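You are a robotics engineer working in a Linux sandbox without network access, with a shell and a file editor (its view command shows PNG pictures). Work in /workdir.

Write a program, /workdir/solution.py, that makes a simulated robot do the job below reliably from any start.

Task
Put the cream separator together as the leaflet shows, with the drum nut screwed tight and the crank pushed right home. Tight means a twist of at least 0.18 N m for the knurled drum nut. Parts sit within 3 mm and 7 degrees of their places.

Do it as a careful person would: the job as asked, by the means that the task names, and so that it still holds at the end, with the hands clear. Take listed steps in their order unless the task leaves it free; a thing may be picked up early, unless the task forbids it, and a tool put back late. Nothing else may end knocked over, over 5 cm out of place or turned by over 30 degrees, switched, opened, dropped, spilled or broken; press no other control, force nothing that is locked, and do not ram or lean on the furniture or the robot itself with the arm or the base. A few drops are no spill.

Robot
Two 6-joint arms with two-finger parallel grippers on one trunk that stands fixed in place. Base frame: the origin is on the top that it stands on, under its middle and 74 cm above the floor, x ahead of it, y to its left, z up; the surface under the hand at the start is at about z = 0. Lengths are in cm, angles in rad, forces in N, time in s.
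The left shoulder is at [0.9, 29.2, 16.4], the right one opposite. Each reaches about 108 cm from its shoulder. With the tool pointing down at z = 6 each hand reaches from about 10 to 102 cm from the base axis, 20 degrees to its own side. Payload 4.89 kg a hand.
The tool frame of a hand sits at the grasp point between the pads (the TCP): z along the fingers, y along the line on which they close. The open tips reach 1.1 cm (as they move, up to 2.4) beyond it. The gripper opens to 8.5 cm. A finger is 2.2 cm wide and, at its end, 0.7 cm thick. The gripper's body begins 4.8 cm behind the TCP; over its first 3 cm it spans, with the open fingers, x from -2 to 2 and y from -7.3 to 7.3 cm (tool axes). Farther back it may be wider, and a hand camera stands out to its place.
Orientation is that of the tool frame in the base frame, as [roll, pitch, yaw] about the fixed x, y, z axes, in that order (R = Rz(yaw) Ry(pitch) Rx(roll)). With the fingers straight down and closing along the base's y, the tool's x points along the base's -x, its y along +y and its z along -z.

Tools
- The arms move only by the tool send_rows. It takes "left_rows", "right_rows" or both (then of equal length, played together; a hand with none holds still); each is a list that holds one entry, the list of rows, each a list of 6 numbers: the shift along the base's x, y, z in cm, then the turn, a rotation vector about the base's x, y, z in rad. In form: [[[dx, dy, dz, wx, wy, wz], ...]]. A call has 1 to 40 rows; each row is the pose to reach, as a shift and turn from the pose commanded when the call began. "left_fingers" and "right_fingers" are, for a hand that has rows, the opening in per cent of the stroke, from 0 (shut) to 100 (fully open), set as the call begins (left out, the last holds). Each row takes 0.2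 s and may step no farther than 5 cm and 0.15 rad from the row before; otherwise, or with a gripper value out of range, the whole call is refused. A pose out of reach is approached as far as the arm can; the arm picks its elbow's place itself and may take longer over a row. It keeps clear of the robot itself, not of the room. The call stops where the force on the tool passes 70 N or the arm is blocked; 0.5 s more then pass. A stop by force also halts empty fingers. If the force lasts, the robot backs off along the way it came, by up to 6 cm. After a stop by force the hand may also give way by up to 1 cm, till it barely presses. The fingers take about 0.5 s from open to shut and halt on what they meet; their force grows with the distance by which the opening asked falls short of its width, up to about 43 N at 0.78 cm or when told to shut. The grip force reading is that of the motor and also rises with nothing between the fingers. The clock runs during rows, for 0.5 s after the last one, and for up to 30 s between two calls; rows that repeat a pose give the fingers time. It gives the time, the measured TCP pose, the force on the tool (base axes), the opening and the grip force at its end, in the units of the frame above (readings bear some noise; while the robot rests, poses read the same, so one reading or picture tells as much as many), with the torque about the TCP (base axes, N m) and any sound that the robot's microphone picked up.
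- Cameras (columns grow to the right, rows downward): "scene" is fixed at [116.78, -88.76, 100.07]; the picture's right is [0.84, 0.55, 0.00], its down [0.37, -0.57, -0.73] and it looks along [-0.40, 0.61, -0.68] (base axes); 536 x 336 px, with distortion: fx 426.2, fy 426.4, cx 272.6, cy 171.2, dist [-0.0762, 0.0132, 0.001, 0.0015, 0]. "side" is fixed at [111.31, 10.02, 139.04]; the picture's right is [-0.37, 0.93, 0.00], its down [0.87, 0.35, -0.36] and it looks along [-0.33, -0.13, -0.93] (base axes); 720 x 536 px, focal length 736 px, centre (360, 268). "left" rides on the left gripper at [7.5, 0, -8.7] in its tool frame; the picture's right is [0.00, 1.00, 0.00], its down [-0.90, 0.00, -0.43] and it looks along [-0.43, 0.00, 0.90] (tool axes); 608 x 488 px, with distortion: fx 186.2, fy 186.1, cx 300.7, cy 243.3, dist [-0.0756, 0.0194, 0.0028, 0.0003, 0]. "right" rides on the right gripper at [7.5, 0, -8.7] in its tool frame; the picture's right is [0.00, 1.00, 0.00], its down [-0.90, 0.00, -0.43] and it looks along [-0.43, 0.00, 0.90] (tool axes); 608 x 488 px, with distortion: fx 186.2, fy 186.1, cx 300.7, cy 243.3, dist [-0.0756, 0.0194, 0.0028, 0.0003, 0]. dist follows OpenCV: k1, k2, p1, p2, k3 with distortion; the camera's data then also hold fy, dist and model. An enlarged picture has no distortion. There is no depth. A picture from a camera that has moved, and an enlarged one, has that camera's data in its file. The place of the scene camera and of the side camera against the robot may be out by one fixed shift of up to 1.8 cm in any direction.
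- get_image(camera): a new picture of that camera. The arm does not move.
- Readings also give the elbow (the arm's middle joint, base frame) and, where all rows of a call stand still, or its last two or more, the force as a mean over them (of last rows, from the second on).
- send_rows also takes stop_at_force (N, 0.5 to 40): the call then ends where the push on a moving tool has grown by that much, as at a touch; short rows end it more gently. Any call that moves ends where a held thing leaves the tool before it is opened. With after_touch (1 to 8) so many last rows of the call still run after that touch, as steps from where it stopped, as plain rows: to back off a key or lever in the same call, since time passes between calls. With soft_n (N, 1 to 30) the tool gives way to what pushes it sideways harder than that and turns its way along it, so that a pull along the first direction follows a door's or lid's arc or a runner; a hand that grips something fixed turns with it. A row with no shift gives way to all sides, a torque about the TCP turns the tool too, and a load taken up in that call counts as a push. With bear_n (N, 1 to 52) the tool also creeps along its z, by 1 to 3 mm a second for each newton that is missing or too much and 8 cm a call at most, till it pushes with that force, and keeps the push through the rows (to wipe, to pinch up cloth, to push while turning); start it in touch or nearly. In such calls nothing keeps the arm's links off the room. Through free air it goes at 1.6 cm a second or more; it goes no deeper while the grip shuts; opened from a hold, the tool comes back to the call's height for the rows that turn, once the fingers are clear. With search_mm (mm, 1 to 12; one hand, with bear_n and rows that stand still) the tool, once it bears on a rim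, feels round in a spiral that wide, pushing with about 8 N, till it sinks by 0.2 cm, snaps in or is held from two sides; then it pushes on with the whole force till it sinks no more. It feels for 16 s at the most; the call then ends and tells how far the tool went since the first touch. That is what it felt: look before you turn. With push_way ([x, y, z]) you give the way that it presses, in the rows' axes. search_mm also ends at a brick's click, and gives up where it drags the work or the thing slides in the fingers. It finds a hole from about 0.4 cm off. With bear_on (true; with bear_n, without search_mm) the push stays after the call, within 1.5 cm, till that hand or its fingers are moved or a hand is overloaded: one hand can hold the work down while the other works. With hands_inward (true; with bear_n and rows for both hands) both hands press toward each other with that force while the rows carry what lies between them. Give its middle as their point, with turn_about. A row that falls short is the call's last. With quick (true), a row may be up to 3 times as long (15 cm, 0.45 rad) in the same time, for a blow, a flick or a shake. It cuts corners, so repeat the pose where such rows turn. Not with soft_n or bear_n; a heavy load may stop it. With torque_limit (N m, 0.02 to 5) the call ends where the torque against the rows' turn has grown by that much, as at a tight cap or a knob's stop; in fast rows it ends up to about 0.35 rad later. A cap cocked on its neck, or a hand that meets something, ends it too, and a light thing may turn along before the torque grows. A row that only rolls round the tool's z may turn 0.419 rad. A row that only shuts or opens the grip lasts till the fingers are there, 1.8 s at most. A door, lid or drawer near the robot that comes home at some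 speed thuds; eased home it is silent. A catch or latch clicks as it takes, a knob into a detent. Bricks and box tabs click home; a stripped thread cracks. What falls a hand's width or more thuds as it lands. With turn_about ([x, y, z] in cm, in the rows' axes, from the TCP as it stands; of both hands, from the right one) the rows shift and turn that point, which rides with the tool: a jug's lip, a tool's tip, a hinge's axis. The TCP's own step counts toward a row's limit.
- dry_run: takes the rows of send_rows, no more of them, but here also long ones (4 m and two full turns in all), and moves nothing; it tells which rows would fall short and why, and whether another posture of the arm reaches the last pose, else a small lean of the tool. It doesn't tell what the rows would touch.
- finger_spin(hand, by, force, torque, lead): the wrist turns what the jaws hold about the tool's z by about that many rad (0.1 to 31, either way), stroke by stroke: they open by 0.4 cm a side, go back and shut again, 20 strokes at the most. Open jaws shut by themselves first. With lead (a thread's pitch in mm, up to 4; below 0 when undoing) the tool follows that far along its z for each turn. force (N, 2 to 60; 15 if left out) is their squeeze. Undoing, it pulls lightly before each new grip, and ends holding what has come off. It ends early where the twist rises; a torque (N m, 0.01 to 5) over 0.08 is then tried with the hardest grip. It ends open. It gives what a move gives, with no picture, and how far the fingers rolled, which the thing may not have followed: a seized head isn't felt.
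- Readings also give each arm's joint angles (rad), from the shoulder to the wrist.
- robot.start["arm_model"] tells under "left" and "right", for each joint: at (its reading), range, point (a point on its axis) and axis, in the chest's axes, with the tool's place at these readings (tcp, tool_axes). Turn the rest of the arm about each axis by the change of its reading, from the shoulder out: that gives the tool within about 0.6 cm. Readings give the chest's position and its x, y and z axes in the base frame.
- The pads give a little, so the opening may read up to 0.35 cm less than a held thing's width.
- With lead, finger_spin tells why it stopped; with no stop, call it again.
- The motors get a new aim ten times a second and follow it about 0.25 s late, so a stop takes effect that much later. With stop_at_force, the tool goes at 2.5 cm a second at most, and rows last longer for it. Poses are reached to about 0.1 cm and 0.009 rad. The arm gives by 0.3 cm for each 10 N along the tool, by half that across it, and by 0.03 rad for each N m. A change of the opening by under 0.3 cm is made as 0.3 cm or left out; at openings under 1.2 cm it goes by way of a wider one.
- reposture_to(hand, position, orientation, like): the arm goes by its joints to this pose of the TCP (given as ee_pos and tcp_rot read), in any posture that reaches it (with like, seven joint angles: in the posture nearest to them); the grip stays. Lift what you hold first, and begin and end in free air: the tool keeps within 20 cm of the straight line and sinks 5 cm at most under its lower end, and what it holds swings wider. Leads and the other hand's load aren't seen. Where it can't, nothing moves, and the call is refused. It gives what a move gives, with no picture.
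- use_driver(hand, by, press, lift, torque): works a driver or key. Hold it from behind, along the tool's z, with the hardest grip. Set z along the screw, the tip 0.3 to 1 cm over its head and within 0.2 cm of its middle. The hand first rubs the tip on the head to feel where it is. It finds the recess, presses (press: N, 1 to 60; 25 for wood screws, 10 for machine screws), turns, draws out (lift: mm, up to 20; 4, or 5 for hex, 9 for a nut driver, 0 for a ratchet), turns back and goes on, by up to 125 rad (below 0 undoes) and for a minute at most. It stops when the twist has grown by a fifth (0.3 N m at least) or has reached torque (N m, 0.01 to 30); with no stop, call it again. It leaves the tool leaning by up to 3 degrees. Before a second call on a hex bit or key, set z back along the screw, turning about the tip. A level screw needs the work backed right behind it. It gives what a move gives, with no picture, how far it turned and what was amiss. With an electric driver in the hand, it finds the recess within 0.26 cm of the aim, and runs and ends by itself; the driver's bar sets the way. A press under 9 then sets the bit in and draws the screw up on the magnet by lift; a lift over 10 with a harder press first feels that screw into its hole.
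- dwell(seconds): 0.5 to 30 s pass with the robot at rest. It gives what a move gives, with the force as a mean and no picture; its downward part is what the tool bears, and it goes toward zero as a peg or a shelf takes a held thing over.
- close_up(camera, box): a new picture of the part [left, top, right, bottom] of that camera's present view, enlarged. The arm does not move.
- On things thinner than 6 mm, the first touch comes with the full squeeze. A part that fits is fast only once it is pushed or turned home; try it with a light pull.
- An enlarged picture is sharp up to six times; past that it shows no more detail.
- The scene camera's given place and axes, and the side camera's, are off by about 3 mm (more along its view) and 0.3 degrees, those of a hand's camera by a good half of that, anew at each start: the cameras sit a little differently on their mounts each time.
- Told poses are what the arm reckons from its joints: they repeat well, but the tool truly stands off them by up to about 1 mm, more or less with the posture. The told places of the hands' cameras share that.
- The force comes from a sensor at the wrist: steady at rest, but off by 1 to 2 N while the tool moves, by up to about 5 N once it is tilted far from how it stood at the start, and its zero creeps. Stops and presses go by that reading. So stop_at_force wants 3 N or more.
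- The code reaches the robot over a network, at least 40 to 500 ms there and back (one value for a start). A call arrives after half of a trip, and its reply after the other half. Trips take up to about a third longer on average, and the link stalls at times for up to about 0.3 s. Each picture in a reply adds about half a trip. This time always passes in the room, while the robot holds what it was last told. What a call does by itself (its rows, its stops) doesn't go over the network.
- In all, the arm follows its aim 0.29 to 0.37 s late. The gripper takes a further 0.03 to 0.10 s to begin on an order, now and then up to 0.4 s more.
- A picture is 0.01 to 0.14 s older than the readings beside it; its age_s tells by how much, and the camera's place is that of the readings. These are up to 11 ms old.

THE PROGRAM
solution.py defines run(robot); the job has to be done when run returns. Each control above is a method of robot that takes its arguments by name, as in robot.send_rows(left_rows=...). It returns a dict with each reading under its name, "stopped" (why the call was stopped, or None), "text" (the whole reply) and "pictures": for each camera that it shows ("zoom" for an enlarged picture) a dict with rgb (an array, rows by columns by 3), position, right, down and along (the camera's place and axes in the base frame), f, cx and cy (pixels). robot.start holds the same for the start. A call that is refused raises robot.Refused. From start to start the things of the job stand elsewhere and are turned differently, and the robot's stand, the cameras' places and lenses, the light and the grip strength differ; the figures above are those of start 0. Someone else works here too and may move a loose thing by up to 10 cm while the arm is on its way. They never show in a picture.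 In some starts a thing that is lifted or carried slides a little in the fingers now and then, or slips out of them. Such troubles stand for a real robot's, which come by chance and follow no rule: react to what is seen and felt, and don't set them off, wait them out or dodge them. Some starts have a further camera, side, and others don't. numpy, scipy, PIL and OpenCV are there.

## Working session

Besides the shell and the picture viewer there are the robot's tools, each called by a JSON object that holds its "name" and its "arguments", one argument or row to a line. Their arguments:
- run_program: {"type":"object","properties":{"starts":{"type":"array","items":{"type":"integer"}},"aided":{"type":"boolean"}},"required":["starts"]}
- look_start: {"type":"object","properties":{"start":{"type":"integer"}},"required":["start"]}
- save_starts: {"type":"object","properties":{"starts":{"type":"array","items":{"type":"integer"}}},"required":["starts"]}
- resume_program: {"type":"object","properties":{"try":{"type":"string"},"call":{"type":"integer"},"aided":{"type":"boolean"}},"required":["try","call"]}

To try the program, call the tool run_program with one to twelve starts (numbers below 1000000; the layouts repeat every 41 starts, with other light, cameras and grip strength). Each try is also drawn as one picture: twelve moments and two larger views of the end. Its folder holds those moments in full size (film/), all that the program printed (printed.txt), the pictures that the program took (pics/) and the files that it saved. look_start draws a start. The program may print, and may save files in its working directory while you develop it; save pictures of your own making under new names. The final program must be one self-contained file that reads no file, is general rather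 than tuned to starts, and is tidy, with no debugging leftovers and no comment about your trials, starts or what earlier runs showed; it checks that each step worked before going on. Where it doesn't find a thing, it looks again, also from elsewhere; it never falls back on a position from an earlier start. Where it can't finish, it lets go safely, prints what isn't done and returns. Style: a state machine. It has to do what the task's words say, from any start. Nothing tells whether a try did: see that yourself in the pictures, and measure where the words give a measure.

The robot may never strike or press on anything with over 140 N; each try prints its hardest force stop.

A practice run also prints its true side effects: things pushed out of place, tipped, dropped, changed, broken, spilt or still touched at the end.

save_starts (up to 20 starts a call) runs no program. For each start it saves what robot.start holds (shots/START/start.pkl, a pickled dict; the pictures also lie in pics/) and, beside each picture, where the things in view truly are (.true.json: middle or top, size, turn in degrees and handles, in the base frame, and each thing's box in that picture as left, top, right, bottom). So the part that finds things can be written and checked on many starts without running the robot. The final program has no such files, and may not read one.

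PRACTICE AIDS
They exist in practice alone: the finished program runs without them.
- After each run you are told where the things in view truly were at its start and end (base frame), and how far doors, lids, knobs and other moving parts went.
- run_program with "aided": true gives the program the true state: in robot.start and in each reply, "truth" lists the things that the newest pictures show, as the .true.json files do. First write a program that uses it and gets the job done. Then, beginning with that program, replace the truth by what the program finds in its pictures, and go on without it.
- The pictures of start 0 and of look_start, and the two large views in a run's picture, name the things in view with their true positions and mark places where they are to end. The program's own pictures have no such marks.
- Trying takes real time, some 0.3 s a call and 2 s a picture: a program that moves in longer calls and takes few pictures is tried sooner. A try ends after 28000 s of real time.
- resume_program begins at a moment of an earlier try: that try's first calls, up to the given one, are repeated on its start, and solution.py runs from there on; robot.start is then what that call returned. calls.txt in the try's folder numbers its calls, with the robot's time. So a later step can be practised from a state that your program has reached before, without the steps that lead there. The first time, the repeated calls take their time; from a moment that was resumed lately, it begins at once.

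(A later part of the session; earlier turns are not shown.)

```bash
cd /workdir/dev; cat c_vis.py f_find.py d_arm.py
```

```text
# ------------------------------------------------------------------ vision

class View:
    """An enlarged picture (these have no distortion) and the place of its camera."""

    def __init__(self, picture, correction=None, known=None):
        self.rgb = np.ascontiguousarray(picture["rgb"])
        right, along = unit(picture["right"]), unit(picture["along"])
        right = unit(right - along * (right @ along))
        self.camera = Pose(picture["position"], np.c_[right, np.cross(along, right), along])
        if correction is not None:
            self.camera = self.camera @ correction
        self.f, self.centre = float(picture["f"]), np.array([picture["cx"], picture["cy"]], float) - PIXEL_MIDDLE
        self.size = np.array(self.rgb.shape[1::-1])
        self.known = np.ones(self.rgb.shape[:2], bool) if known is None else known
        self.blinds = []  # shapes and poses that hide a part of the picture
        self.tone = cv2.GaussianBlur(np.sqrt(self.rgb.astype(np.float32) + 8), (0, 0), 0.8)
        slope = np.linalg.norm(self.tone[::4, 2::4] - self.tone[::4, :-2:4], axis=2) / 2
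        self.grain = float(np.quantile(slope[self.known[::4, 2::4]], 0.4)) + 0.02

    @property
    def eye(self):
        return self.camera.p

    def project(self, points):
        q = (np.asarray(points, float) - self.camera.p) @ self.camera.R
        return self.centre + self.f * q[..., :2] / np.maximum(q[..., 2:], 1e-3)

    def rays(self, pixels):
        q = (np.asarray(pixels, float) - self.centre) / self.f
        return np.concatenate([q, np.ones_like(q[..., :1])], -1) @ self.camera.R.T

    def on_plane(self, pixels, height):
        rays = self.rays(pixels)
        return self.eye + rays * (height - self.eye[2]) / rays[..., 2:]

    def scale(self, point):
        """Pixels to the cm at this point."""
        return self.f / max((point - self.eye) @ self.camera.axis, 1.0)

    def shows(self, pixels, margin=3):
        inside = ((pixels >= margin) & (pixels <= self.size - 1 - margin)).all(axis=-1)
        column, row = np.clip(pixels, 0, self.size - 1).astype(int).T
        return inside & self.known[row, column]

    def sample(self, image, pixels):
        pixels = np.asarray(pixels, np.float32)
        flat = pixels.reshape(len(pixels), -1, 2)
        values = cv2.remap(image, flat, None, cv2.INTER_LINEAR, borderMode=cv2.BORDER_REPLICATE)
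        return values.reshape(pixels.shape[:-1] + image.shape[2:])

    def edge_profiles(self, pixels, normals, reach):
        """How clear an edge is (0 to 1) at each whole step of -reach..reach pixels along the normals."""
        along = normals[:, ::-1] * [1, -1]
        grid = (pixels[:, None, None] + np.arange(-reach - 2, reach + 3)[:, None, None] * normals[:, None, None]
                + np.array([-2.0, 0.0, 2.0])[:, None] * along[:, None, None])
        tone = self.sample(self.tone, grid)
        mean = tone.mean(axis=2)
        across = np.linalg.norm(mean[:, 2:] - mean[:, :-2], axis=2) / 2
        lengthwise = np.linalg.norm(tone[:, 1:-1, 2] - tone[:, 1:-1, 0], axis=2) / 4
        before, here, after = across[:, :-2], across[:, 1:-1], across[:, 2:]
        peak = (here > before) & (here >= after)
        offset = np.arange(-reach, reach + 1) + 0.5 * (after - before) / np.maximum(2 * here - before - after, 1e-6) * peak
        strength = np.maximum(here - 1.5 * lengthwise[:, 1:-1] - self.grain, 0)
        return offset, peak * strength / (strength + 2.5 * self.grain)


PIXEL_MIDDLE = 0.5


class Fit:
    """A shape's pose, with the share of its edges that the pictures confirm."""

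    def __init__(self, pose, support=0.0, count=0):
        self.pose, self.support, self.count = pose, support, count


def seen_edges(shape, pose, view, others):
    return shape.edges(pose, view.eye, max(6.0 / view.scale(pose(shape.middle)), 0.12), [*view.blinds, *others])


def edge_terms(shape, pose, view, blur, model):
    """Pairs a shape's edges with the picture's: world points, pixel normals, offsets, weights and matches."""
    scale = view.scale(pose(shape.middle))
    points, ways = model
    world = pose(points)
    pixels = view.project(world)
    normals = unit(view.project(world + 0.01 * ways @ pose.R.T) - pixels)[:, ::-1] * [1, -1]
    inside = view.shows(pixels)
    if inside.sum() < 4:
        return None
    world, pixels, normals = world[inside], pixels[inside], normals[inside]
    sigma = max(blur * scale, 0.9)
    offset, clear = view.edge_profiles(pixels, normals, int(np.ceil(2.5 * sigma)))
    like = clear * np.exp(-0.5 * (offset / sigma) ** 2)
    total = like.sum(axis=1)
    return world, normals, (like * offset).sum(axis=1) / (total + 1e-9), total / (total + 0.25) / sigma ** 2, like.max(axis=1)


def pixel_slopes(view, world, normals):
    """How far each point's image moves along its normal for a shift of the point."""
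    q = (world - view.eye) @ view.camera.R
    slopes = np.c_[normals, -(normals * q[:, :2]).sum(axis=1) / q[:, 2]] * (view.f / q[:, 2:])
    return slopes @ view.camera.R.T


def fit_shape(shape, pose, views, free, others=(), blurs=(0.2, 0.1, 0.05, 0.025), frame=np.eye(3)):
    """Moves a shape till its edges lie on those of the pictures.

    free gives how far the pose is in doubt: three shifts and three turns in the axes of frame.
    """
    start, free = pose, np.asarray(free, float)
    support, count = 0.0, 0
    for blur in blurs:
        models = [seen_edges(shape, pose, view, others) for view in views]
        for _ in range(6):
            drift = np.r_[(pose.p - start.p) @ frame, rotvec_of(pose.R @ start.R.T) @ frame] / np.maximum(free, 1e-9)
            H, g, likes = np.eye(6), -drift * (free > 0), [np.zeros(0)]
            for view, model in zip(views, models):
                terms = edge_terms(shape, pose, view, blur, model)
                if terms:
                    world, normals, offset, weight, like = terms
                    slopes = pixel_slopes(view, world, normals)
                    J = np.c_[slopes @ frame, np.cross(world - pose.p, slopes) @ frame] * free
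                    H, g = H + 0.25 * (J.T * weight) @ J, g + 0.25 * J.T @ (weight * offset)
                    likes.append(like)
            step = 1.4 * np.linalg.solve(H, g) * free
            pose = pose.shifted(frame @ step[:3]).turned(turn(frame @ step[3:]))
            likes = np.concatenate(likes)
            support, count = float(likes.mean()) if len(likes) else 0.0, len(likes)
            if np.linalg.norm(step[:3]) + shape.radius * np.linalg.norm(step[3:]) < 0.04 * blur:
                break
    return Fit(pose, support, count)


def calibrate(shape, pose, views):
    """Finds how a hand's camera truly sits on its mount, from views of one thing that stands level."""
    free = np.array([0.5, 0.5, 0.03, 0, 0, 0.05, 0.2, 0.2, 0.3, 0.004, 0.004, 0.004])
    told, total, correction = [view.camera for view in views], np.zeros(12), Pose()
    for blur in np.repeat([0.25, 0.15, 0.08, 0.04, 0.025], 4):
        H, g = np.eye(12), -total
        for view in views:
            terms = edge_terms(shape, pose, view, blur, seen_edges(shape, pose, view, ()))
            if terms:
                world, normals, offset, weight, _ = terms
                slopes, R = pixel_slopes(view, world, normals), view.camera.R
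                J = np.c_[slopes, np.cross(world - pose.p, slopes), -slopes @ R, -np.cross(world - view.eye, slopes) @ R]
                H, g = H + 0.02 * ((J * free).T * weight) @ (J * free), g + 0.02 * (J * free).T @ (weight * offset)
        step = np.linalg.solve(H, g)
        total, step = total + step, step * free
        pose, correction = pose.shifted(step[:3]).turned(turn(step[3:6])), correction @ Pose(step[6:9], turn(step[9:]))
        for view, camera in zip(views, told):
            view.camera = camera @ correction
    return pose, correction



# ----------------------------------------------------------------- finding

CELL = 0.28  # the step of the search over the bench
BINS = 12  # edge directions told apart
LEVELS = (0.0, 0.8, 1.7)  # of the bench, the tray and the pegs' shoulders


class TopView(View):
    """Pictures taken from one place, joined into one that looks straight down."""

    def __init__(self, views, scale=14.0):
        eye = views[0].eye
        corners = np.vstack([view.on_plane(view.size * [[0, 0], [0, 1], [1, 0], [1, 1]], 0) for view in views])
        low, high = np.maximum(corners.min(axis=0), eye - 42), np.minimum(corners.max(axis=0), eye + 42)
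        size = ((high - low)[1::-1] * scale).astype(int)
        grid = np.stack(np.meshgrid(np.arange(size[0]), np.arange(size[1])), -1)
        ground = np.concatenate([low[:2] + grid[..., ::-1] / scale, np.zeros(grid.shape[:2] + (1,))], -1)
        total, weights = np.zeros(grid.shape[:2] + (3,), np.float32), np.zeros(grid.shape[:2], np.float32)
        for view in views:
            pixels = view.project(ground).astype(np.float32)
            weight = np.clip(np.minimum(pixels, view.size - 1 - pixels).min(axis=2), 0, 30).astype(np.float32) ** 2
            total += weight[..., None] * cv2.remap(view.rgb, pixels, None, cv2.INTER_CUBIC, borderMode=cv2.BORDER_REPLICATE)
            weights += weight
        rgb = (total / np.maximum(weights, 1e-6)[..., None]).astype(np.uint8)
        cx, cy = (eye - low)[1::-1] * scale + PIXEL_MIDDLE
        super().__init__(dict(rgb=rgb, position=eye, right=Y, along=-Z, f=scale * eye[2], cx=cx, cy=cy), known=weights > 9)
        self.blinds = views[0].blinds

    def evidence(self):
        """For each direction, how clear the nearest edge is (0 to 254); 255 where the picture shows nothing."""
        gx, gy = (cv2.Sobel(self.tone, cv2.CV_32F, *order, scale=1 / 8) for order in ((1, 0), (0, 1)))
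        xx, yy, xy = (gx * gx).sum(2), (gy * gy).sum(2), (gx * gy).sum(2)
        angle, size = 0.5 * np.arctan2(2 * xy, xx - yy), np.sqrt(np.hypot(xx - yy, 2 * xy))
        grid = np.stack(np.meshgrid(np.arange(self.size[0]), np.arange(self.size[1])), -1)
        across = np.stack([np.cos(angle), np.sin(angle)], -1)
        peak = (size >= self.sample(size, grid + across)) & (size >= self.sample(size, grid - across))
        strength = np.maximum(size - 1.5 * self.grain, 0) * peak
        clear = strength / (strength + 3 * self.grain)
        blind = cv2.erode(np.pad(self.known[1:-1, 1:-1], 1).astype(np.uint8), np.ones((9, 9))) == 0
        maps = []
        for k in range(BINS):
            aligned = clear * np.exp(-0.5 * (wrap(angle - k * np.pi / BINS, np.pi) / 0.22) ** 2)
            spread = cv2.blur(cv2.dilate(aligned.astype(np.float32), np.ones((5, 5))), (3, 3))
            maps.append(np.where(blind, 255, spread * 254).astype(np.uint8))
        return np.array(maps)

    def without(self, things):
        """This picture, less what these things cover; for the leaflet that takes in its easel."""
        rest, known = copy.copy(self), self.known.astype(np.uint8)
        for thing in things:
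            solids = [thing.pose(piece.place(piece.skin(1.0))) for piece in thing.shape.pieces]
            if thing.part is leaflet:
                solids = [np.vstack([solids[0] * [1, 1, top] + 1.5 * side * Y for top in (0, 1) for side in (-1, 1)])]
            for solid in solids:
                cv2.fillConvexPoly(known, cv2.convexHull(self.project(solid).astype(np.int32)), 0)
        rest.known = known > 0
        rest.__dict__.pop("evidence", None)
        return rest

    def scores(self, shape, pose, xs, ys):
        """How well the shape's edges show with it shifted to each x and y; NaN where too much of it is out of view."""
        pose = Pose([xs.mean(), ys.mean(), pose.p[2]], pose.R)
        points, ways = shape.edges(pose, self.eye, max(shape.radius / 14, 0.3))
        keep = np.linspace(0, len(points) - 1, min(len(points), 160 if shape.radius > 15 else 90)).astype(int)
        world, ways = pose(points[keep]), ways[keep] @ pose.R.T
        along = self.project(world + 0.01 * ways) - self.project(world)
        bins = np.round(np.arctan2(-along[:, 0], along[:, 1]) * BINS / np.pi).astype(int) % BINS
        gain = self.f / (self.eye[2] - world[:, 2:])
        rows = self.centre[1] + gain * (world[:, :1] + xs - pose.p[0] - self.eye[0])
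        columns = self.centre[0] + gain * (world[:, 1:2] + ys - pose.p[1] - self.eye[1])
        rows = np.clip(rows + 0.5, 0, self.size[1] - 1).astype(np.int32) + (bins[:, None] * self.size[1]).astype(np.int32)
        columns = np.clip(columns + 0.5, 0, self.size[0] - 1).astype(np.int32)
        values = self.evidence.take((rows * np.int32(self.size[0]))[:, :, None] + columns[:, None, :])
        blind = (values == 255).sum(axis=0, dtype=np.int32)
        total, count = values.sum(axis=0, dtype=np.int32) - 255 * blind, len(keep) - blind
        return np.where(count > (0.3 if shape.radius > 15 else 0.55) * len(keep), total / 254 / (count + 0.1 * blind + 1e-9), np.nan)


def resting(shape, R, level=0.0):
    """The pose with these axes whose lowest point is at this level."""
    return Pose(Z * (level - (shape.hull @ R[2]).min()), R)


def rests(part, thorough):
    """The turns in which to look for a part."""
    if part in FIXTURES:
        return [turn(Z * yaw) for yaw in np.radians(np.arange(-40, 41, 2) if thorough else np.arange(-7.5, 8, 1.5))]
    tilts = part.tilts
    if thorough and part not in (stand, stopper):
        tilts = np.union1d(tilts, np.radians([0, 22, 45, 68, 90, 112, 135, 158, 180]))
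    found = []
    for tilt in tilts:
        lying = abs(np.sin(tilt)) > 0.1
        period = FULL if lying else 0 if part.core else part.period
        reach = np.linalg.norm(((part.shape.hull - part.shape.middle) @ turn(X * tilt).T)[:, :2], axis=1).max()
        count = int(np.clip(period * reach / 0.6, 1, 36))
        found += [turn(Z * period * k / count) @ turn(X * tilt) for k in range(count)]
    return found


def scan(part, views, area, thorough):
    """The likeliest poses of a part in an area (two corners), best first."""
    shape, peaks = part.core or part.shape, []
    xs, ys = (np.arange(low, high, CELL) for low, high in zip(*area))
    tiles = [(i, j) for i in np.array_split(np.arange(len(xs)), len(xs) // 90 + 1)
             for j in np.array_split(np.arange(len(ys)), len(ys) // 90 + 1)]
    levels = LEVELS[:1 if part in FIXTURES or part is stand else 3 if part in (seal, disc, brass_cone) or thorough else 2]
    for R in rests(part, thorough):
        pose, maps = resting(shape, R, np.mean(levels)), []
        for view in views:
            maps.append(np.full((len(xs), len(ys)), np.nan, np.float32))
            for i, j in tiles:
                maps[-1][np.ix_(i, j)] = view.scores(shape, pose, xs[i], ys[j])
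        middle = pose(shape.middle)
        for level in levels:
            shifted, rise = [], level - np.mean(levels)
            for view, scores in zip(views, maps):
                gain = rise / (view.eye[2] - middle[2] - rise)
                shift = gain * (np.array([xs[0], ys[0]]) + middle[:2] - view.eye[:2]) / CELL
                warp = np.array([[1 + gain, 0, shift[1]], [0, 1 + gain, shift[0]]])
                shifted.append(cv2.warpAffine(scores, warp, scores.shape[::-1], borderValue=np.nan,
                                              flags=cv2.INTER_NEAREST | cv2.WARP_INVERSE_MAP))
            joint = np.nansum(shifted, axis=0) / (np.isfinite(shifted).sum(axis=0) + 0.15).astype(np.float32)
            i, j = np.nonzero((joint >= cv2.dilate(joint, np.ones((7, 7)))) & (joint > 0.15))
            for k in np.argsort(-joint[i, j])[:3 * part.count + 4]:
                peaks.append((joint[i[k], j[k]], pose.shifted([xs[i[k]], ys[j[k]], rise])))
    found = []
    for score, pose in sorted(peaks, key=lambda peak: -peak[0]):
        if all(np.linalg.norm((pose(shape.middle) - other(shape.middle))[:2]) > 1.2 or (pose.axis @ other.axis) < 0.8
               or (part.period and not part.core and abs(pose.R[:, 0] @ other.R[:, 0]) < 0.8) for other in found):
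            found.append(pose)
            if len(found) >= 2 * part.count + 8:
                break
    return found


def colour_fits(part, pose, views):
    """Whether the pictures show the part's colour where it would stand."""
    samples, usual = [], np.median([np.median(view.rgb[::8, ::8].max(axis=2)[view.known[::8, ::8]]) for view in views])
    for view in views:
        points = pose(part.shape.points[::max(len(part.shape.points) // 250, 1)])
        seen = ~part.shape.hides(pose, points + 0.05 * unit(view.eye - points), view.eye)
        pixels = view.project(points[seen] * 0.9 + 0.1 * pose(part.shape.middle))
        pixels = pixels[view.shows(pixels)]
        if len(pixels):
            samples.append(view.sample(view.rgb, pixels).reshape(-1, 3))
    if not samples:
        return False
    r, g, b = np.vstack(samples).T + 6.0
    red, yellow = np.median((r - g) / r), np.median((g - b) / g)
    plain, shade = red < 0.3 and yellow < 0.36, np.quantile(r, 0.3) / usual
    return {"plain": plain, "dark": plain and shade < 0.8, "brass": yellow > 0.4, "red": red > 0.3 and red > yellow,
            "any": True}[part.colour]


def stands_out(shape, pose, views):
    """How much less warm in colour (0 to 1) a fixture's outline is than the wooden bench beside it."""
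    inner, outer, reach = [], [], np.ones((21, 21))
    for view in views:
        mask = cv2.fillConvexPoly(np.zeros(view.known.shape, np.uint8), cv2.convexHull(view.project(pose(shape.hull)).astype(np.int32)), 1)
        for found, ring in ((inner, mask > cv2.erode(mask, reach)), (outer, mask < cv2.dilate(mask, reach))):
            r, _, b = view.rgb[ring & view.known].T + 6.0
            found += list((r - b) / (r + b))
    return float(np.clip((np.mean(outer) - np.mean(inner)) / 0.25, 0, 1)) if inner and outer else 0.0


class Thing:
    """One thing on the bench."""

    def __init__(self, part, pose, support=1.0):
        self.part, self.shape, self.pose, self.support = part, part.shape, pose, support

    @property
    def middle(self):
        return self.pose(self.shape.middle)

    @property
    def points(self):
        return self.pose(self.shape.points)

    @property
    def bottom(self):
        return float(self.pose(self.shape.hull)[:, 2].min())

    @property
    def top(self):
        return float(self.pose(self.shape.hull)[:, 2].max())

    def footprint(self):
        return set(map(tuple, np.floor(self.points[:, :2] / 0.7).astype(int).tolist()))


def best_turn(part, pose, views):
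    """The pose turned about its axis to where the part's edges show best."""
    turned = [pose @ Pose(R=turn(Z * yaw)) for yaw in np.arange(0, part.period, 0.1)]
    return max(turned, key=lambda p: np.nansum([view.scores(part.shape, p, p.p[:1], p.p[1:2]) for view in views]))


def refine(part, pose, views, free=(0.4, 0.4, 0.4, 0.15, 0.15, 0.15)):
    """Fits a pose that the scan has found."""
    if part.core:
        pose = best_turn(part, fit_shape(part.core, pose, views, (0.4, 0.4, 0.1, 0, 0, 0), blurs=(0.25, 0.12)).pose, views)
    if part in FIXTURES or part is stand:
        pose, free = Pose(pose.p * [1, 1, 0], pose.R), (0.4, 0.4, 0.03, 0, 0, 0.03)
    fit = fit_shape(part.shape, pose, views, free, blurs=(0.3, 0.15, 0.07))
    return Thing(part, fit.pose, fit.support * (stands_out(part.shape, fit.pose, views) if part in FIXTURES else 1))


def candidates(wanted, views, area, taken, thorough):
    """What in an area may be one of the wanted things (one entry for each)."""
    found = []
    for part in dict.fromkeys(wanted):
        poses = [pose for pose in scan(part, views, area, thorough) if colour_fits(part, pose, views)]
        found += [refine(part, pose, views) for pose in poses[:2 * wanted.count(part) + 3 + 5 * thorough]]
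    for holder in [thing.pose(HOLDER) for thing in taken if thing.part is tray and stopper in wanted]:
        if (area[0] < holder[:2]).all() and (holder[:2] < area[1]).all():
            pose = best_turn(stopper, Pose(holder), views)
            found.append(refine(stopper, pose, views, (0.2, 0.2, 0.02, 0.02, 0.02, 0.15)))
    return found


def best_of(things, wanted, taken, support):
    """The best-supported of these things that are wanted and leave room for each other and for those taken."""
    wanted, chosen = list(wanted), []
    covered = [thing.footprint() for thing in taken if thing.part not in FIXTURES]
    for thing in sorted(things, key=lambda thing: -thing.support):
        ground = thing.footprint()
        if (thing.part in wanted and thing.support > support and -0.8 < thing.bottom < 4
                and all(len(ground & other) < 0.45 * min(len(ground), len(other)) for other in covered)):
            wanted.remove(thing.part)
            chosen.append(thing)
            covered += [] if thing.part in FIXTURES else [ground]
    return chosen


def find(wanted, sights, taken=(), rounds=((False, 0.5), (False, 0.33), (True, 0.33))):
    """Looks for the wanted things in sights (pairs of views and an area), each round in what is still unexplained."""
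    wanted, found = list(wanted), []
    for thorough, support in rounds:
        known = [thing for thing in [*taken, *found] if thing.part not in (tray, mat, pedestal)]
        seen = [thing for views, area in sights if wanted
                for thing in candidates(wanted, [view.without(known) for view in views], area, taken, thorough)]
        for thing in best_of(seen, wanted, known, support):
            wanted.remove(thing.part)
            found.append(thing)
    return found

# -------------------------------------------------------------------- arms

class Arm:
    """An arm's kinematics, from the model that the robot gives."""

    JOINTS = [0, 1, 3, 4, 5, 6]

    def __init__(self, start, side):
        model = start["arm_model"][side]
        chest = Pose(start["chest position"], np.transpose(start["chest axes"]))
        self.home = np.array(model["at"])[self.JOINTS]
        self.low, self.high = np.array(model["range"])[self.JOINTS].T
        self.points = chest(np.array(model["point"])[self.JOINTS])
        self.axes = unit(np.array(model["axis"])[self.JOINTS]) @ chest.R.T
        axes = Rotation.from_matrix(np.transpose(model["tool_axes"])).as_matrix()
        self.tool = chest @ Pose(model["tcp"], axes)

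    def chain(self, joints):
        """The joints' points and axes, and the tool's pose."""
        R, shift, points, axes = np.eye(3), np.zeros(3), [], []
        for point, axis, angle in zip(self.points, self.axes, joints - self.home):
            points.append(R @ point + shift)
            axes.append(R @ axis)
            R = R @ turn(axis * angle)
            shift = points[-1] - R @ point
        return np.array(points), np.array(axes), Pose(shift, R) @ self.tool

    def solve(self, goal, seed=None):
        """Joint angles for a pose of the tool, with the elbow up, or None."""
        if seed is None:
            upright_goal = Pose(goal.p - 24 * goal.axis - 24 * Z, swing(goal.axis, -Z) @ goal.R)
            seed = self.home.copy()
            swung = heading(upright_goal.p - self.points[0]) - heading(self.tool.p - self.points[0])
            seed[0] += swung * self.axes[0, 2]
            seed[5] += (upright_goal.yaw - self.tool.yaw - swung) * self.axes[5, 2]
        joints = np.array(seed, float)
        for _ in range(25):
            points, axes, tool = self.chain(joints)
            error = np.r_[(goal.p - tool.p) / 30, cv2.Rodrigues(goal.R @ tool.R.T)[0].ravel()]
            if np.abs(error).max() < 1e-3:
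                joints[5] = wrap(joints[5])
                inside = (joints > self.low + 0.06).all() and (joints < self.high - 0.06).all()
                sound = joints[2] > 0.35 and np.sin(joints[4]) * np.sign(self.home[4]) > 0.3
                return joints if inside and sound else None
            J = np.c_[np.cross(axes, tool.p - points) / 30, axes].T
            step = np.linalg.solve(J.T @ J + 1e-4 * np.eye(6), J.T @ error)
            joints += step / max(1.0, np.abs(step).max() / 0.5)
        return None

    def links(self, joints):
        """Spheres (middles, radii) that cover the arm from its shoulder to the gripper's body."""
        (base, shoulder, elbow, wrist1, wrist2, flange), _, tool = self.chain(joints)
        side = unit(shoulder - base)
        forearm, wrist3 = elbow - 13.1 * side, flange - 10 * tool.axis
        capsules = [(base, shoulder + 2 * side, 6), (shoulder, elbow, 5), (elbow + side, forearm + 2 * side, 5.5),
                    (forearm, wrist1, 3.9), (wrist1, wrist2, 4.3), (wrist2, wrist3, 4.3),
                    (wrist3 - 2 * tool.axis, flange, 4.3)]
        spheres = np.vstack([np.c_[np.linspace(a, b, n), np.full(n, radius)] for a, b, radius in capsules
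                             for n in [int(np.linalg.norm(b - a) / 2.5) + 2]])
        return spheres[:, :3], spheres[:, 3]
```

```bash
cd /workdir/dev; cat e_hand.py g_plan.py
```

```text
class Hand:
    """One arm with its gripper and camera."""

    def __init__(self, link, side):
        self.link, self.side = link, side
        start = link.robot.start
        self.arm = Arm(start, side)
        picture = start["pictures"][side]
        self.lens = float(picture["f"]), np.array([picture["cx"], picture["cy"]]), np.array(picture["rgb"].shape[1::-1])
        self.mount = self.pose.inv() @ View(picture).camera
        self.correction = Pose()  # of the camera's place on its mount
        self.held = None  # the thing in the fingers
        self.hold = Pose()  # its pose in the tool's frame

    def reading(self, name):
        return np.array(self.link.last[f"{self.side}_{name}"], float)

    @property
    def pose(self):
        return Pose(self.reading("ee_pos"), Rotation.from_euler("xyz", self.reading("tcp_rot")).as_matrix())

    @property
    def joints(self):
        return self.reading("joint angles")[Arm.JOINTS]

    @property
    def opening(self):
        return float(self.reading("gripper_width"))

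    @property
    def force(self):
        return self.reading("mean force" if f"{self.side}_mean force" in self.link.last else "contact_force")

    @property
    def camera(self):
        return self.pose @ self.mount @ self.correction

    @property
    def blinds(self):
        """What of this arm may hide things from a camera."""
        return [(gripper(self.opening), self.pose), (Balls(*self.arm.links(self.joints)), Pose())]

    @property
    def load(self):
        """The pose of the held thing."""
        return self.pose @ self.hold

    def play(self, poses, opening=None, **options):
        """Sends poses as rows. Gives why the hand stopped early, or None."""
        if opening is not None:
            options[f"{self.side}_fingers"] = float(np.clip(opening / 8.5 * 100, 0, 100))
        start = self.pose
        while poses:
            rows = []
            for pose in poses[:40]:
                w = rotvec_of(pose.R @ start.R.T)
                if rows and np.linalg.norm(w) > 2.9:
                    break
                rows.append([float(v) for v in np.r_[pose.p - start.p, w]])
            stopped = self.link.call("send_rows", **{f"{self.side}_rows": [rows]}, **options)["stopped"]
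            if stopped:
                return stopped
            poses, start = poses[len(rows):], poses[len(rows) - 1]
        return None

    def move(self, *legs, step=4.0, opening=None, **options):
        """Goes through legs, each a pose or a list of poses, easing off at the end of each."""
        poses, here = [], self.pose
        for leg in legs:
            poses += eased([here] + (leg if isinstance(leg, list) else [leg]), step)
            here = poses[-1]
        return self.play(poses + [here], opening, **options)

    def creep(self, goal, way, marks=(), force=4.0):
        """Goes to goal against the direction way till the tool meets something; slowly at the end and at marks."""
        left = float((self.pose.p - goal.p) @ way)
        poses = eased([self.pose, goal.shifted(way * left)], 0.6)
        while left > 0:
            slow = min(abs(left - mark) for mark in (0, *marks))
            left = max(left - np.clip(slow - 0.35, 0.1, 0.45), 0)
            poses.append(goal.shifted(way * left))
        return self.play(poses + [goal], stop_at_force=force)

    def bear(self, way, force, rows=5, **options):
        """Presses along way with this force."""
        return self.play([self.pose] * rows, bear_n=force, push_way=[float(v) for v in way], **options)

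    def fingers(self, opening):
        return self.play([self.pose] * 3, opening)

    def look(self, points, margin=1.0):
        """An enlarged picture that takes in these points."""
        f, centre, size = self.lens
        q = self.camera.inv()(np.atleast_2d(points))
        depth = np.maximum(q[:, 2:], 3.0)
        pixels, pad = centre + f * q[:, :2] / depth, f * margin / depth
        low, high = np.clip((pixels - pad).min(axis=0), 0, size), np.clip((pixels + pad).max(axis=0), 0, size)
        half = size / 2 * np.clip(((high - low) / size).max(), 1 / 6, 1)
        middle = np.clip((low + high) / 2, half, size - half)
        box = [int(round(v)) for v in np.r_[middle - half, middle + half]]
        view = View(self.link.call("close_up", camera=self.side, box=box)["pictures"]["zoom"], self.correction)
        view.blinds = self.blinds[:1]
        return view


class Onlooker:
    """The fixed scene camera. Its told place is off, so each picture is lined up on the machine."""

    def __init__(self, link):
        self.link, self.whole = link, View(link.robot.start["pictures"]["scene"])
        self.error = None  # by how much things seem shifted

    def look(self, point, machine, blinds, others=()):
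        """A list of one enlarged picture round a point near the machine, or of none if it can't be lined up."""
        half = self.whole.size / 12
        middle = np.clip(self.whole.project(point + (0 if self.error is None else self.error)), half, self.whole.size - half)
        box = [int(round(v)) for v in np.r_[middle - half, middle + half]]
        view = View(self.link.call("close_up", camera="scene", box=box)["pictures"]["zoom"])
        told, steps = view.camera, np.arange(-2.8, 2.9, 0.4)

        def line_up(error, free, blurs):
            view.camera, view.blinds = told.shifted(-error), blinds
            fit = fit_shape(machine.shape, machine.pose, [view], np.r_[free, 0, 0, 0], others, blurs, told.R)
            return fit.support * (fit.count > 60), error + fit.pose.p - machine.pose.p

        errors = [self.error]
        if self.error is None:
            errors = [told.R @ (a, b, 0) for a in steps for b in steps]
            errors = sorted(errors, key=lambda error: -line_up(error, (0, 0, 0), (0.15,))[0])[:6]
        support, error = max((line_up(error, (0.2, 0.2, 0.3), (0.15, 0.08, 0.04)) for error in errors), key=lambda fit: fit[0])
        if support < 0.25:
            return []
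        view.camera, self.error = told.shifted(-error), error
        return [view]


def pointing_down(position, yaw=0.0):
    return Pose(position, turn(Z * yaw) @ DOWN)


def eased(path, step, turn_step=0.13):
    """Poses for rows along a path, with short rows at both ends."""
    lengths = [max(np.linalg.norm(b.p - a.p) / step, np.linalg.norm(rotvec_of(b.R @ a.R.T)) / turn_step, 1e-6)
               for a, b in zip(path, path[1:])]
    marks = np.r_[0, np.cumsum(lengths)]
    for count in range(1, 400):
        speeds = np.minimum(np.minimum(np.arange(count) + 1, count - np.arange(count)) * 0.34, 1)
        if speeds.sum() >= marks[-1]:
            break
    poses = []
    for mark in np.cumsum(speeds) / speeds.sum() * marks[-1]:
        i = min(np.searchsorted(marks, mark), len(lengths)) - 1
        poses.append(path[i].toward(path[i + 1], (mark - marks[i]) / lengths[i]))
    return poses


class Link:
    """The connection to the robot; keeps the newest readings."""

    def __init__(self, robot):
        self.robot, self.last = robot, robot.start

    def call(self, control, **arguments):
        reply = getattr(self.robot, control)(**arguments)
        self.last = reply if "left_ee_pos" in reply else {**self.last, **reply}
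        return reply


# ---------------------------------------------------------------- planning

STEEPEST = np.radians(76)  # the tool's greatest lean from the vertical


class Space:
    """The room that the things and the other arm leave to a hand."""

    def __init__(self, hand, other_arm, other_joints, things):
        self.hand, self.arm = hand, hand.arm
        self.slabs = [(thing.pose, thing.shape.pieces[0]) for thing in things if thing.part in (tray, mat)]
        clouds = [thing.points[thing.shape.points[:, 2] > 1] if thing.part in (tray, mat) else thing.points
                  for thing in things if thing.part is not leaflet]
        solid = np.vstack([*clouds, -100 * Z])
        paper = np.vstack([*[thing.points[::3] for thing in things if thing.part is leaflet], -100 * Z])
        self.points = np.vstack([solid, paper])
        self.tree, self.solid, self.paper = cKDTree(self.points), cKDTree(solid), cKDTree(paper)
        self.other, self.other_radii = other_arm.links(other_joints)
        hand_points = other_arm.chain(other_joints)[2](gripper(8.5).points[::100])
        self.other = np.vstack([self.other, hand_points])
        self.other_radii = np.r_[self.other_radii, np.ones(len(hand_points))]

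    def floor(self, points, margin=0.3):
        """The height of the bench, the tray or the mat under each point."""
        height = np.zeros(len(points))
        for pose, slab in self.slabs:
            local = pose.inv()(points)[:, :2]
            inside = ((local > slab.low[:2] - margin) & (local < slab.high[:2] + margin)).all(axis=1)
            height[inside] = slab.high[2]
        return height

    def headroom(self, points):
        """How far the lowest of these points is over what lies under it."""
        low = points[points[:, 2] < points[:, 2].min() + 1]
        return float((low[:, 2] - self.floor(low)).min())

    def gripper_room(self, tool, opening):
        """The least distance from the gripper to a thing, up to 1."""
        shape = gripper(opening)
        near = tool.inv()(self.points[self.tree.query_ball_point(tool(shape.middle), shape.radius + 1)])
        near = near[((near > shape.hull.min(axis=0) - 1) & (near < shape.hull.max(axis=0) + 1)).all(axis=1)]
        return float(shape.distance(Pose(), near).min(initial=1.0))

    def room(self, points):
        """The least distance from these points to a thing, the bench or the other arm, up to 3."""
        things = self.tree.query(points, distance_upper_bound=3)[0].min()
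        arm = (np.linalg.norm(points[::12, None] - self.other, axis=2) - self.other_radii).min() - 3
        return min(things, self.headroom(points), arm, 3.0)

    def arm_room(self, joints):
        """The least room round the arm's links, and how far the upper arm, if it stands steep, brushes the leaflet aside."""
        middles, radii = self.arm.links(joints)
        other = (np.linalg.norm(middles[:, None] - self.other, axis=2) - self.other_radii).min(axis=1) - 3
        paper, steep = self.paper.query(middles)[0] - 0.5, (radii >= 5) & (joints[1] < 0.6)
        room = np.min([self.solid.query(middles)[0], other, middles[:, 2] - 0.8, np.where(steep, np.inf, paper)], axis=0)
        return float((room - radii).min()), float(np.max(radii - paper, initial=0, where=steep))

    def posture(self, tool, shifts, sweep=0.0):
        """The joints for a pose that the arm can take and leave by these shifts, and what the posture costs; or None."""
        joints = self.arm.solve(tool)
        if joints is None or joints[5] + sweep > self.arm.high[5] - 0.1:
            return None
        shifted = [self.arm.solve(tool.shifted(shift), joints) for shift in shifts]
        if any(other is None for other in shifted):
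            return None
        rooms, brushes = zip(*[self.arm_room(other) for other in [joints, *shifted]])
        spare = np.minimum(joints - self.arm.low, self.arm.high - joints).min()
        stretch = crowding(joints[2] - 0.35, 0.5) + crowding(abs(np.sin(joints[4])) - 0.3, 0.3)
        cost = crowding(min(rooms), 4) + 1.2 * max(brushes) + crowding(spare, 0.5) + stretch
        return (joints, cost) if min(rooms) > 0.5 and max(brushes) < 7 else None


def crowding(room, wanted):
    """What it costs to have less room than wanted."""
    return 3 * np.maximum(1 - room / wanted, 0) ** 2


def lean_of(tool):
    return np.pi - tool.tilt


class Plan:
    """A pose for a hand's tool and what it costs, with the joints for it, the grip and the thing's pose in the tool."""

    def __init__(self, cost, hand, tool, joints, grip=None, hold=None):
        self.cost, self.hand, self.tool, self.joints, self.grip, self.hold = cost, hand, tool, joints, grip, hold


def plan_release(space, grip, hold, poses, back, joints, sweep=0.0, good=0.0):
    """The best of these poses in which to let a held thing go. It comes to them from back (a vector) away."""
    tools = [pose @ hold.inv() for pose in poses]
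    start, best = space.arm.chain(joints)[2], None
    tools.sort(key=lambda tool: np.linalg.norm(rotvec_of(tool.R @ start.R.T)))
    for tool in tools:
        if lean_of(tool) > STEEPEST or space.headroom(tool(gripper(grip.open).hull)) < 0.05:
            continue
        posture = space.posture(tool, [back + 2 * Z, 5 * grip.way_out(tool)], sweep)
        if posture is None:
            continue
        cost = posture[1] + 0.08 * np.abs(posture[0] - joints).sum() + 0.3 * lean_of(tool)
        if best and cost >= best.cost:
            continue
        shifts = [0.3 * unit(back), 0.35 * back, 0.7 * back, back, 3 * grip.way_out(tool)]
        room = min(space.gripper_room(tool.shifted(shift), grip.open) for shift in shifts)
        cost += crowding(room, 0.5)
        if room > 0.08 and (best is None or cost < best.cost):
            best = Plan(cost, space.hand, tool, posture[0], grip, hold)
            if cost < good:
                break
    return best


def plan_seating(space, grip, hold, step, machine, joints, good=0.0):
    """How to bring a held part to its place on the machine (a pose). One that is to be turned is held end on."""
    if step.sweep and hold.axis[2] > -0.99:
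        return None
    seat = machine @ step.seat.shifted(step.way * step.drop)
    poses = [seat @ Pose(R=turn(Z * yaw)) for yaw in np.arange(0, FULL - 0.01, step.part.period or np.pi / 8)]
    return plan_release(space, grip, hold, poses, machine.R @ step.way * (step.travel - step.drop), joints, step.sweep, good)


def free_spots(space, thing, bench):
    """A few flat places with room for this thing, each with its cost. bench outlines what is known of the bench."""
    low, high = bench.min(axis=0), bench.max(axis=0)
    spots = np.stack(np.meshgrid(np.arange(low[0], high[0], 2), np.arange(low[1], high[1], 2), [0.0]), -1).reshape(-1, 3)
    planes, reach = ConvexHull(bench).equations, min(thing.shape.radius, 4)
    spots[:, 2] = space.floor(spots, reach + 1)
    room = cKDTree(space.points[:, :2]).query(spots[:, :2])[0] - reach
    usable = ((spots[:, :2] @ planes[:, :2].T + planes[:, 2]) < -reach - 2).all(axis=1) & (room > 1.5)
    usable &= spots[:, 2] == space.floor(spots, -reach - 1)
    overhead = space.tree.query(spots + 18 * Z)[0]
    costs = 0.02 * np.linalg.norm(spots - thing.middle, axis=1) + 0.5 * (crowding(room, 7) + crowding(overhead, 22))
    chosen = []
    for i in np.flatnonzero(usable)[np.argsort(costs[usable])]:
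        if len(chosen) < 7 and all(np.linalg.norm(spots[i] - other) > 9 for other, _ in chosen):
            chosen.append((spots[i], costs[i]))
    return chosen


def grasps(thing, grips):
    """The poses of the tool that may take a thing as it lies, each with its cost and grip."""
    pose = thing.pose
    if thing.part.period == 0 and pose.tilt > 0.05:
        pose = pose @ Pose(R=turn(Z * heading(np.cross(pose.R.T @ Z, Z))))
    for grip in grips:
        for cost, local in grip.holds:
            tool = pose @ local
            if lean_of(tool) < STEEPEST - 0.2 and abs(tool.R[2, 1]) < 0.45:
                yield cost + lean_of(tool) ** 2 + 2 * abs(tool.R[2, 1]), tool, grip


def plan_grasp(space, thing, tool, grip):
    """The plan to take a thing with the tool at this pose, or None if there is no room for it."""
    out = grip.way_out(tool)
    if min(space.headroom(tool(gripper(w).hull)) for w in (grip.open, grip.width)) < 0.04:
        return None
    if min(gripper(grip.open).distance(tool.shifted(out * d), thing.points).min() for d in (0, 1, 2.5)) < 0.03:
        return None
    room = min(space.gripper_room(tool.shifted(shift), grip.open) for shift in (0 * out, 2 * out, 4 * out, 2.5 * Z))
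    posture = space.posture(tool, [6 * Z, 6 * out]) if room > 0.12 else None
    if posture is None:
        return None
    cost = crowding(room, 1.0) + posture[1] + 0.05 * abs(posture[0][5] - space.hand.joints[5])
    return Plan(cost, space.hand, tool, posture[0], grip, tool.inv() @ thing.pose)


class Handling:
    """A search for a cheap chain of grasps and set-downs that brings a part to its place on the machine.

    Each branch is a generator that yields what it expects the whole chain to cost before it does more work; the
    branch that expects least goes on.
    """

    DETOUR = 8.0  # what a set-down and a new grasp cost
    FAIR = 1.5  # a set-down or a later grasp that costs less than this is followed up at once

    def __init__(self, spaces, step, machine, spots):
        self.spaces, self.step, self.part, self.machine, self.spots = spaces, step, step.part, machine, spots
        self.queue, self.order, self.visited, self.seatings = [], itertools.count(), set(), {}
        self.chain, self.cost = None, np.inf
        self.aside = None  # some way to put the part down

    def advance(self, branch):
        expected = next(branch, None)
        if expected is not None:
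            heapq.heappush(self.queue, (expected, next(self.order), branch))

    def solve(self):
        """The first plan of the chain, or None."""
        for _ in range(40000):
            if self.queue and not self.chain:
                self.advance(heapq.heappop(self.queue)[2])
        return self.chain and self.chain[0]

    def key(self, space, hold):
        return (space, *np.round(np.r_[hold.p, hold.axis, hold.R[:, 0] * bool(self.part.period)], 2))

    def seating(self, space, grip, hold):
        """What it costs to bring the part to its place, held like this."""
        key = self.key(space, hold)
        if key not in self.seatings:
            plan = plan_seating(space, grip, hold, self.step, self.machine, space.hand.joints, good=0.5)
            self.seatings[key] = plan.cost if plan else np.inf
        return self.seatings[key]

    def outlooks(self):
        """For each of the part's rests, the least that it costs to go on from there."""
        least = []
        for R in self.part.rests:
            lying, best = Thing(self.part, resting(self.part.shape, R)), 2 * self.DETOUR
            for cost, tool, grip in sorted(grasps(lying, self.part.grips), key=lambda grasp: grasp[0]):
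                if cost < best and tool(gripper(grip.open).hull)[:, 2].min() > 0:
                    best = min(best, *[cost + self.seating(space, grip, tool.inv() @ lying.pose) for space in self.spaces])
            least.append(best)
        return np.minimum(least, min(least) + self.DETOUR)

    def take(self, space, thing, grips, cost=0.0, chain=(), shunned=()):
        """Adds the ways to take a thing with one hand. Those like a shunned pose of the tool cost more."""
        for more, tool, grip in grasps(thing, grips):
            more += 1.5 * sum(np.trace(tool.R @ other.R.T) > 2.75 for other in shunned)
            self.advance(self.grasp(space, thing, tool, grip, cost + more, chain))

    def grasp(self, space, thing, tool, grip, cost, chain):
        yield cost
        seating = self.seating(space, grip, tool.inv() @ thing.pose)
        ahead = seating if seating < np.inf else self.DETOUR
        yield cost + ahead
        plan = plan_grasp(space, thing, tool, grip)
        if plan:
            cost, chain = cost + plan.cost - self.FAIR * bool(chain), (*chain, plan)
            yield cost + ahead - 0.25
            if seating < np.inf:
                self.chain, self.cost = chain, cost + seating
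            else:
                self.put(space, grip, plan.hold, cost, chain)

    def put(self, space, grip, hold, cost=0.0, chain=()):
        """Adds the ways to put the held part down in one of its rests. A round part may topple the last of the way."""
        if self.key(space, hold) in self.visited:
            return
        self.visited.add(self.key(space, hold))
        for rank, rest in enumerate(self.part.rests):
            fingers = rest @ hold.R[2]
            excess = max(np.arccos(np.clip(-fingers[2], -1, 1)) - np.radians(58), 0)
            if excess and self.part in (stopper, crank):
                continue
            R = turn(unit(np.cross(fingers, -Z)) * excess) @ rest
            for (spot, more), yaw in itertools.product(self.spots, np.arange(12) * FULL / 12):
                more += self.DETOUR + 3 * excess
                self.advance(self.release(space, grip, hold, rank, R, spot, yaw, cost + more, chain))

    def release(self, space, grip, hold, rank, R, spot, yaw, cost, chain):
        yield cost + self.outlooks[rank]
        place, shape = (rank, *spot, yaw * bool(self.part.period)), self.part.shape
        if place in self.visited:
            return
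        held, lying = (resting(shape, turn(Z * yaw) @ axes, gap) for axes, gap in ((R, 0.15), (self.part.rests[rank], 0)))
        held, lying = (pose.shifted(spot - pose(shape.middle) * [1, 1, 0]) for pose in (held, lying))
        plan = plan_release(space, grip, hold, [held], 3 * Z, chain[-1].joints if chain else space.hand.joints)
        if plan:
            cost, self.aside = cost + plan.cost - self.FAIR, self.aside or plan
            yield cost + self.outlooks[rank]
            if place not in self.visited:
                self.visited.add(place)
                for taker in self.spaces:
                    self.take(taker, Thing(self.part, lying), self.part.grips, cost + 0.5 * (taker is not space), (*chain, plan))


def plan_route(space, goal, opening, joints=None):
    """Legs that take the hand, and what it holds, up, across and down to goal by the lowest clear way; or None."""
    hand, arm = space.hand, space.arm
    joints = arm.solve(goal, joints)
    if joints is None:
        return None
    allowed = max(space.arm_room(end)[1] for end in (hand.joints, joints)) + 0.5
    body = gripper(max(opening, hand.opening)).points[::7]
    if hand.held:
        body = np.vstack([body, hand.hold(hand.held.shape.points[::3])])

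    def corners(pose, seed):
        for rise in (0, 2, 4.5, 8, 12, 17, 23, 30):
            corner = pose.shifted(Z * rise)
            seed = arm.solve(corner, seed)
            if seed is None or (rise and space.arm_room(seed)[0] < 0):
                return
            if space.room(corner(body)) > 0.5:
                yield rise, corner, seed

    def across(first, last):
        (_, a, from_joints), (_, b, to_joints) = first, last
        count = int(max(np.linalg.norm(b.p - a.p) / 2, np.abs(to_joints - from_joints).max() / 0.15)) + 2
        between = np.linspace(from_joints, to_joints, count + 1)[1:-1]
        poses = [arm.chain(joints)[2] for joints in between]
        for i in sorted(range(len(poses)), key=lambda i: (i % 4, abs(i - count / 2))):
            from_ends = min(np.linalg.norm(poses[i].p - end.p) + 8 * np.linalg.norm(rotvec_of(poses[i].R @ end.R.T))
                            for end in (a, b))
            room, brush = space.arm_room(between[i])
            if space.room(poses[i](body)) < min(0.4 + 0.3 * from_ends, 2) or room < 0.3 or brush > allowed:
                return None
        return [*poses, b]

    pairs = itertools.product(corners(hand.pose, hand.joints), corners(goal, joints))
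    for first, last in sorted(pairs, key=lambda pair: pair[0][0] + pair[1][0]):
        path = across(first, last)
        if path:
            return [first[1]] * (first[0] > 0) + [path] + [goal] * (last[0] > 0)
    return None
```

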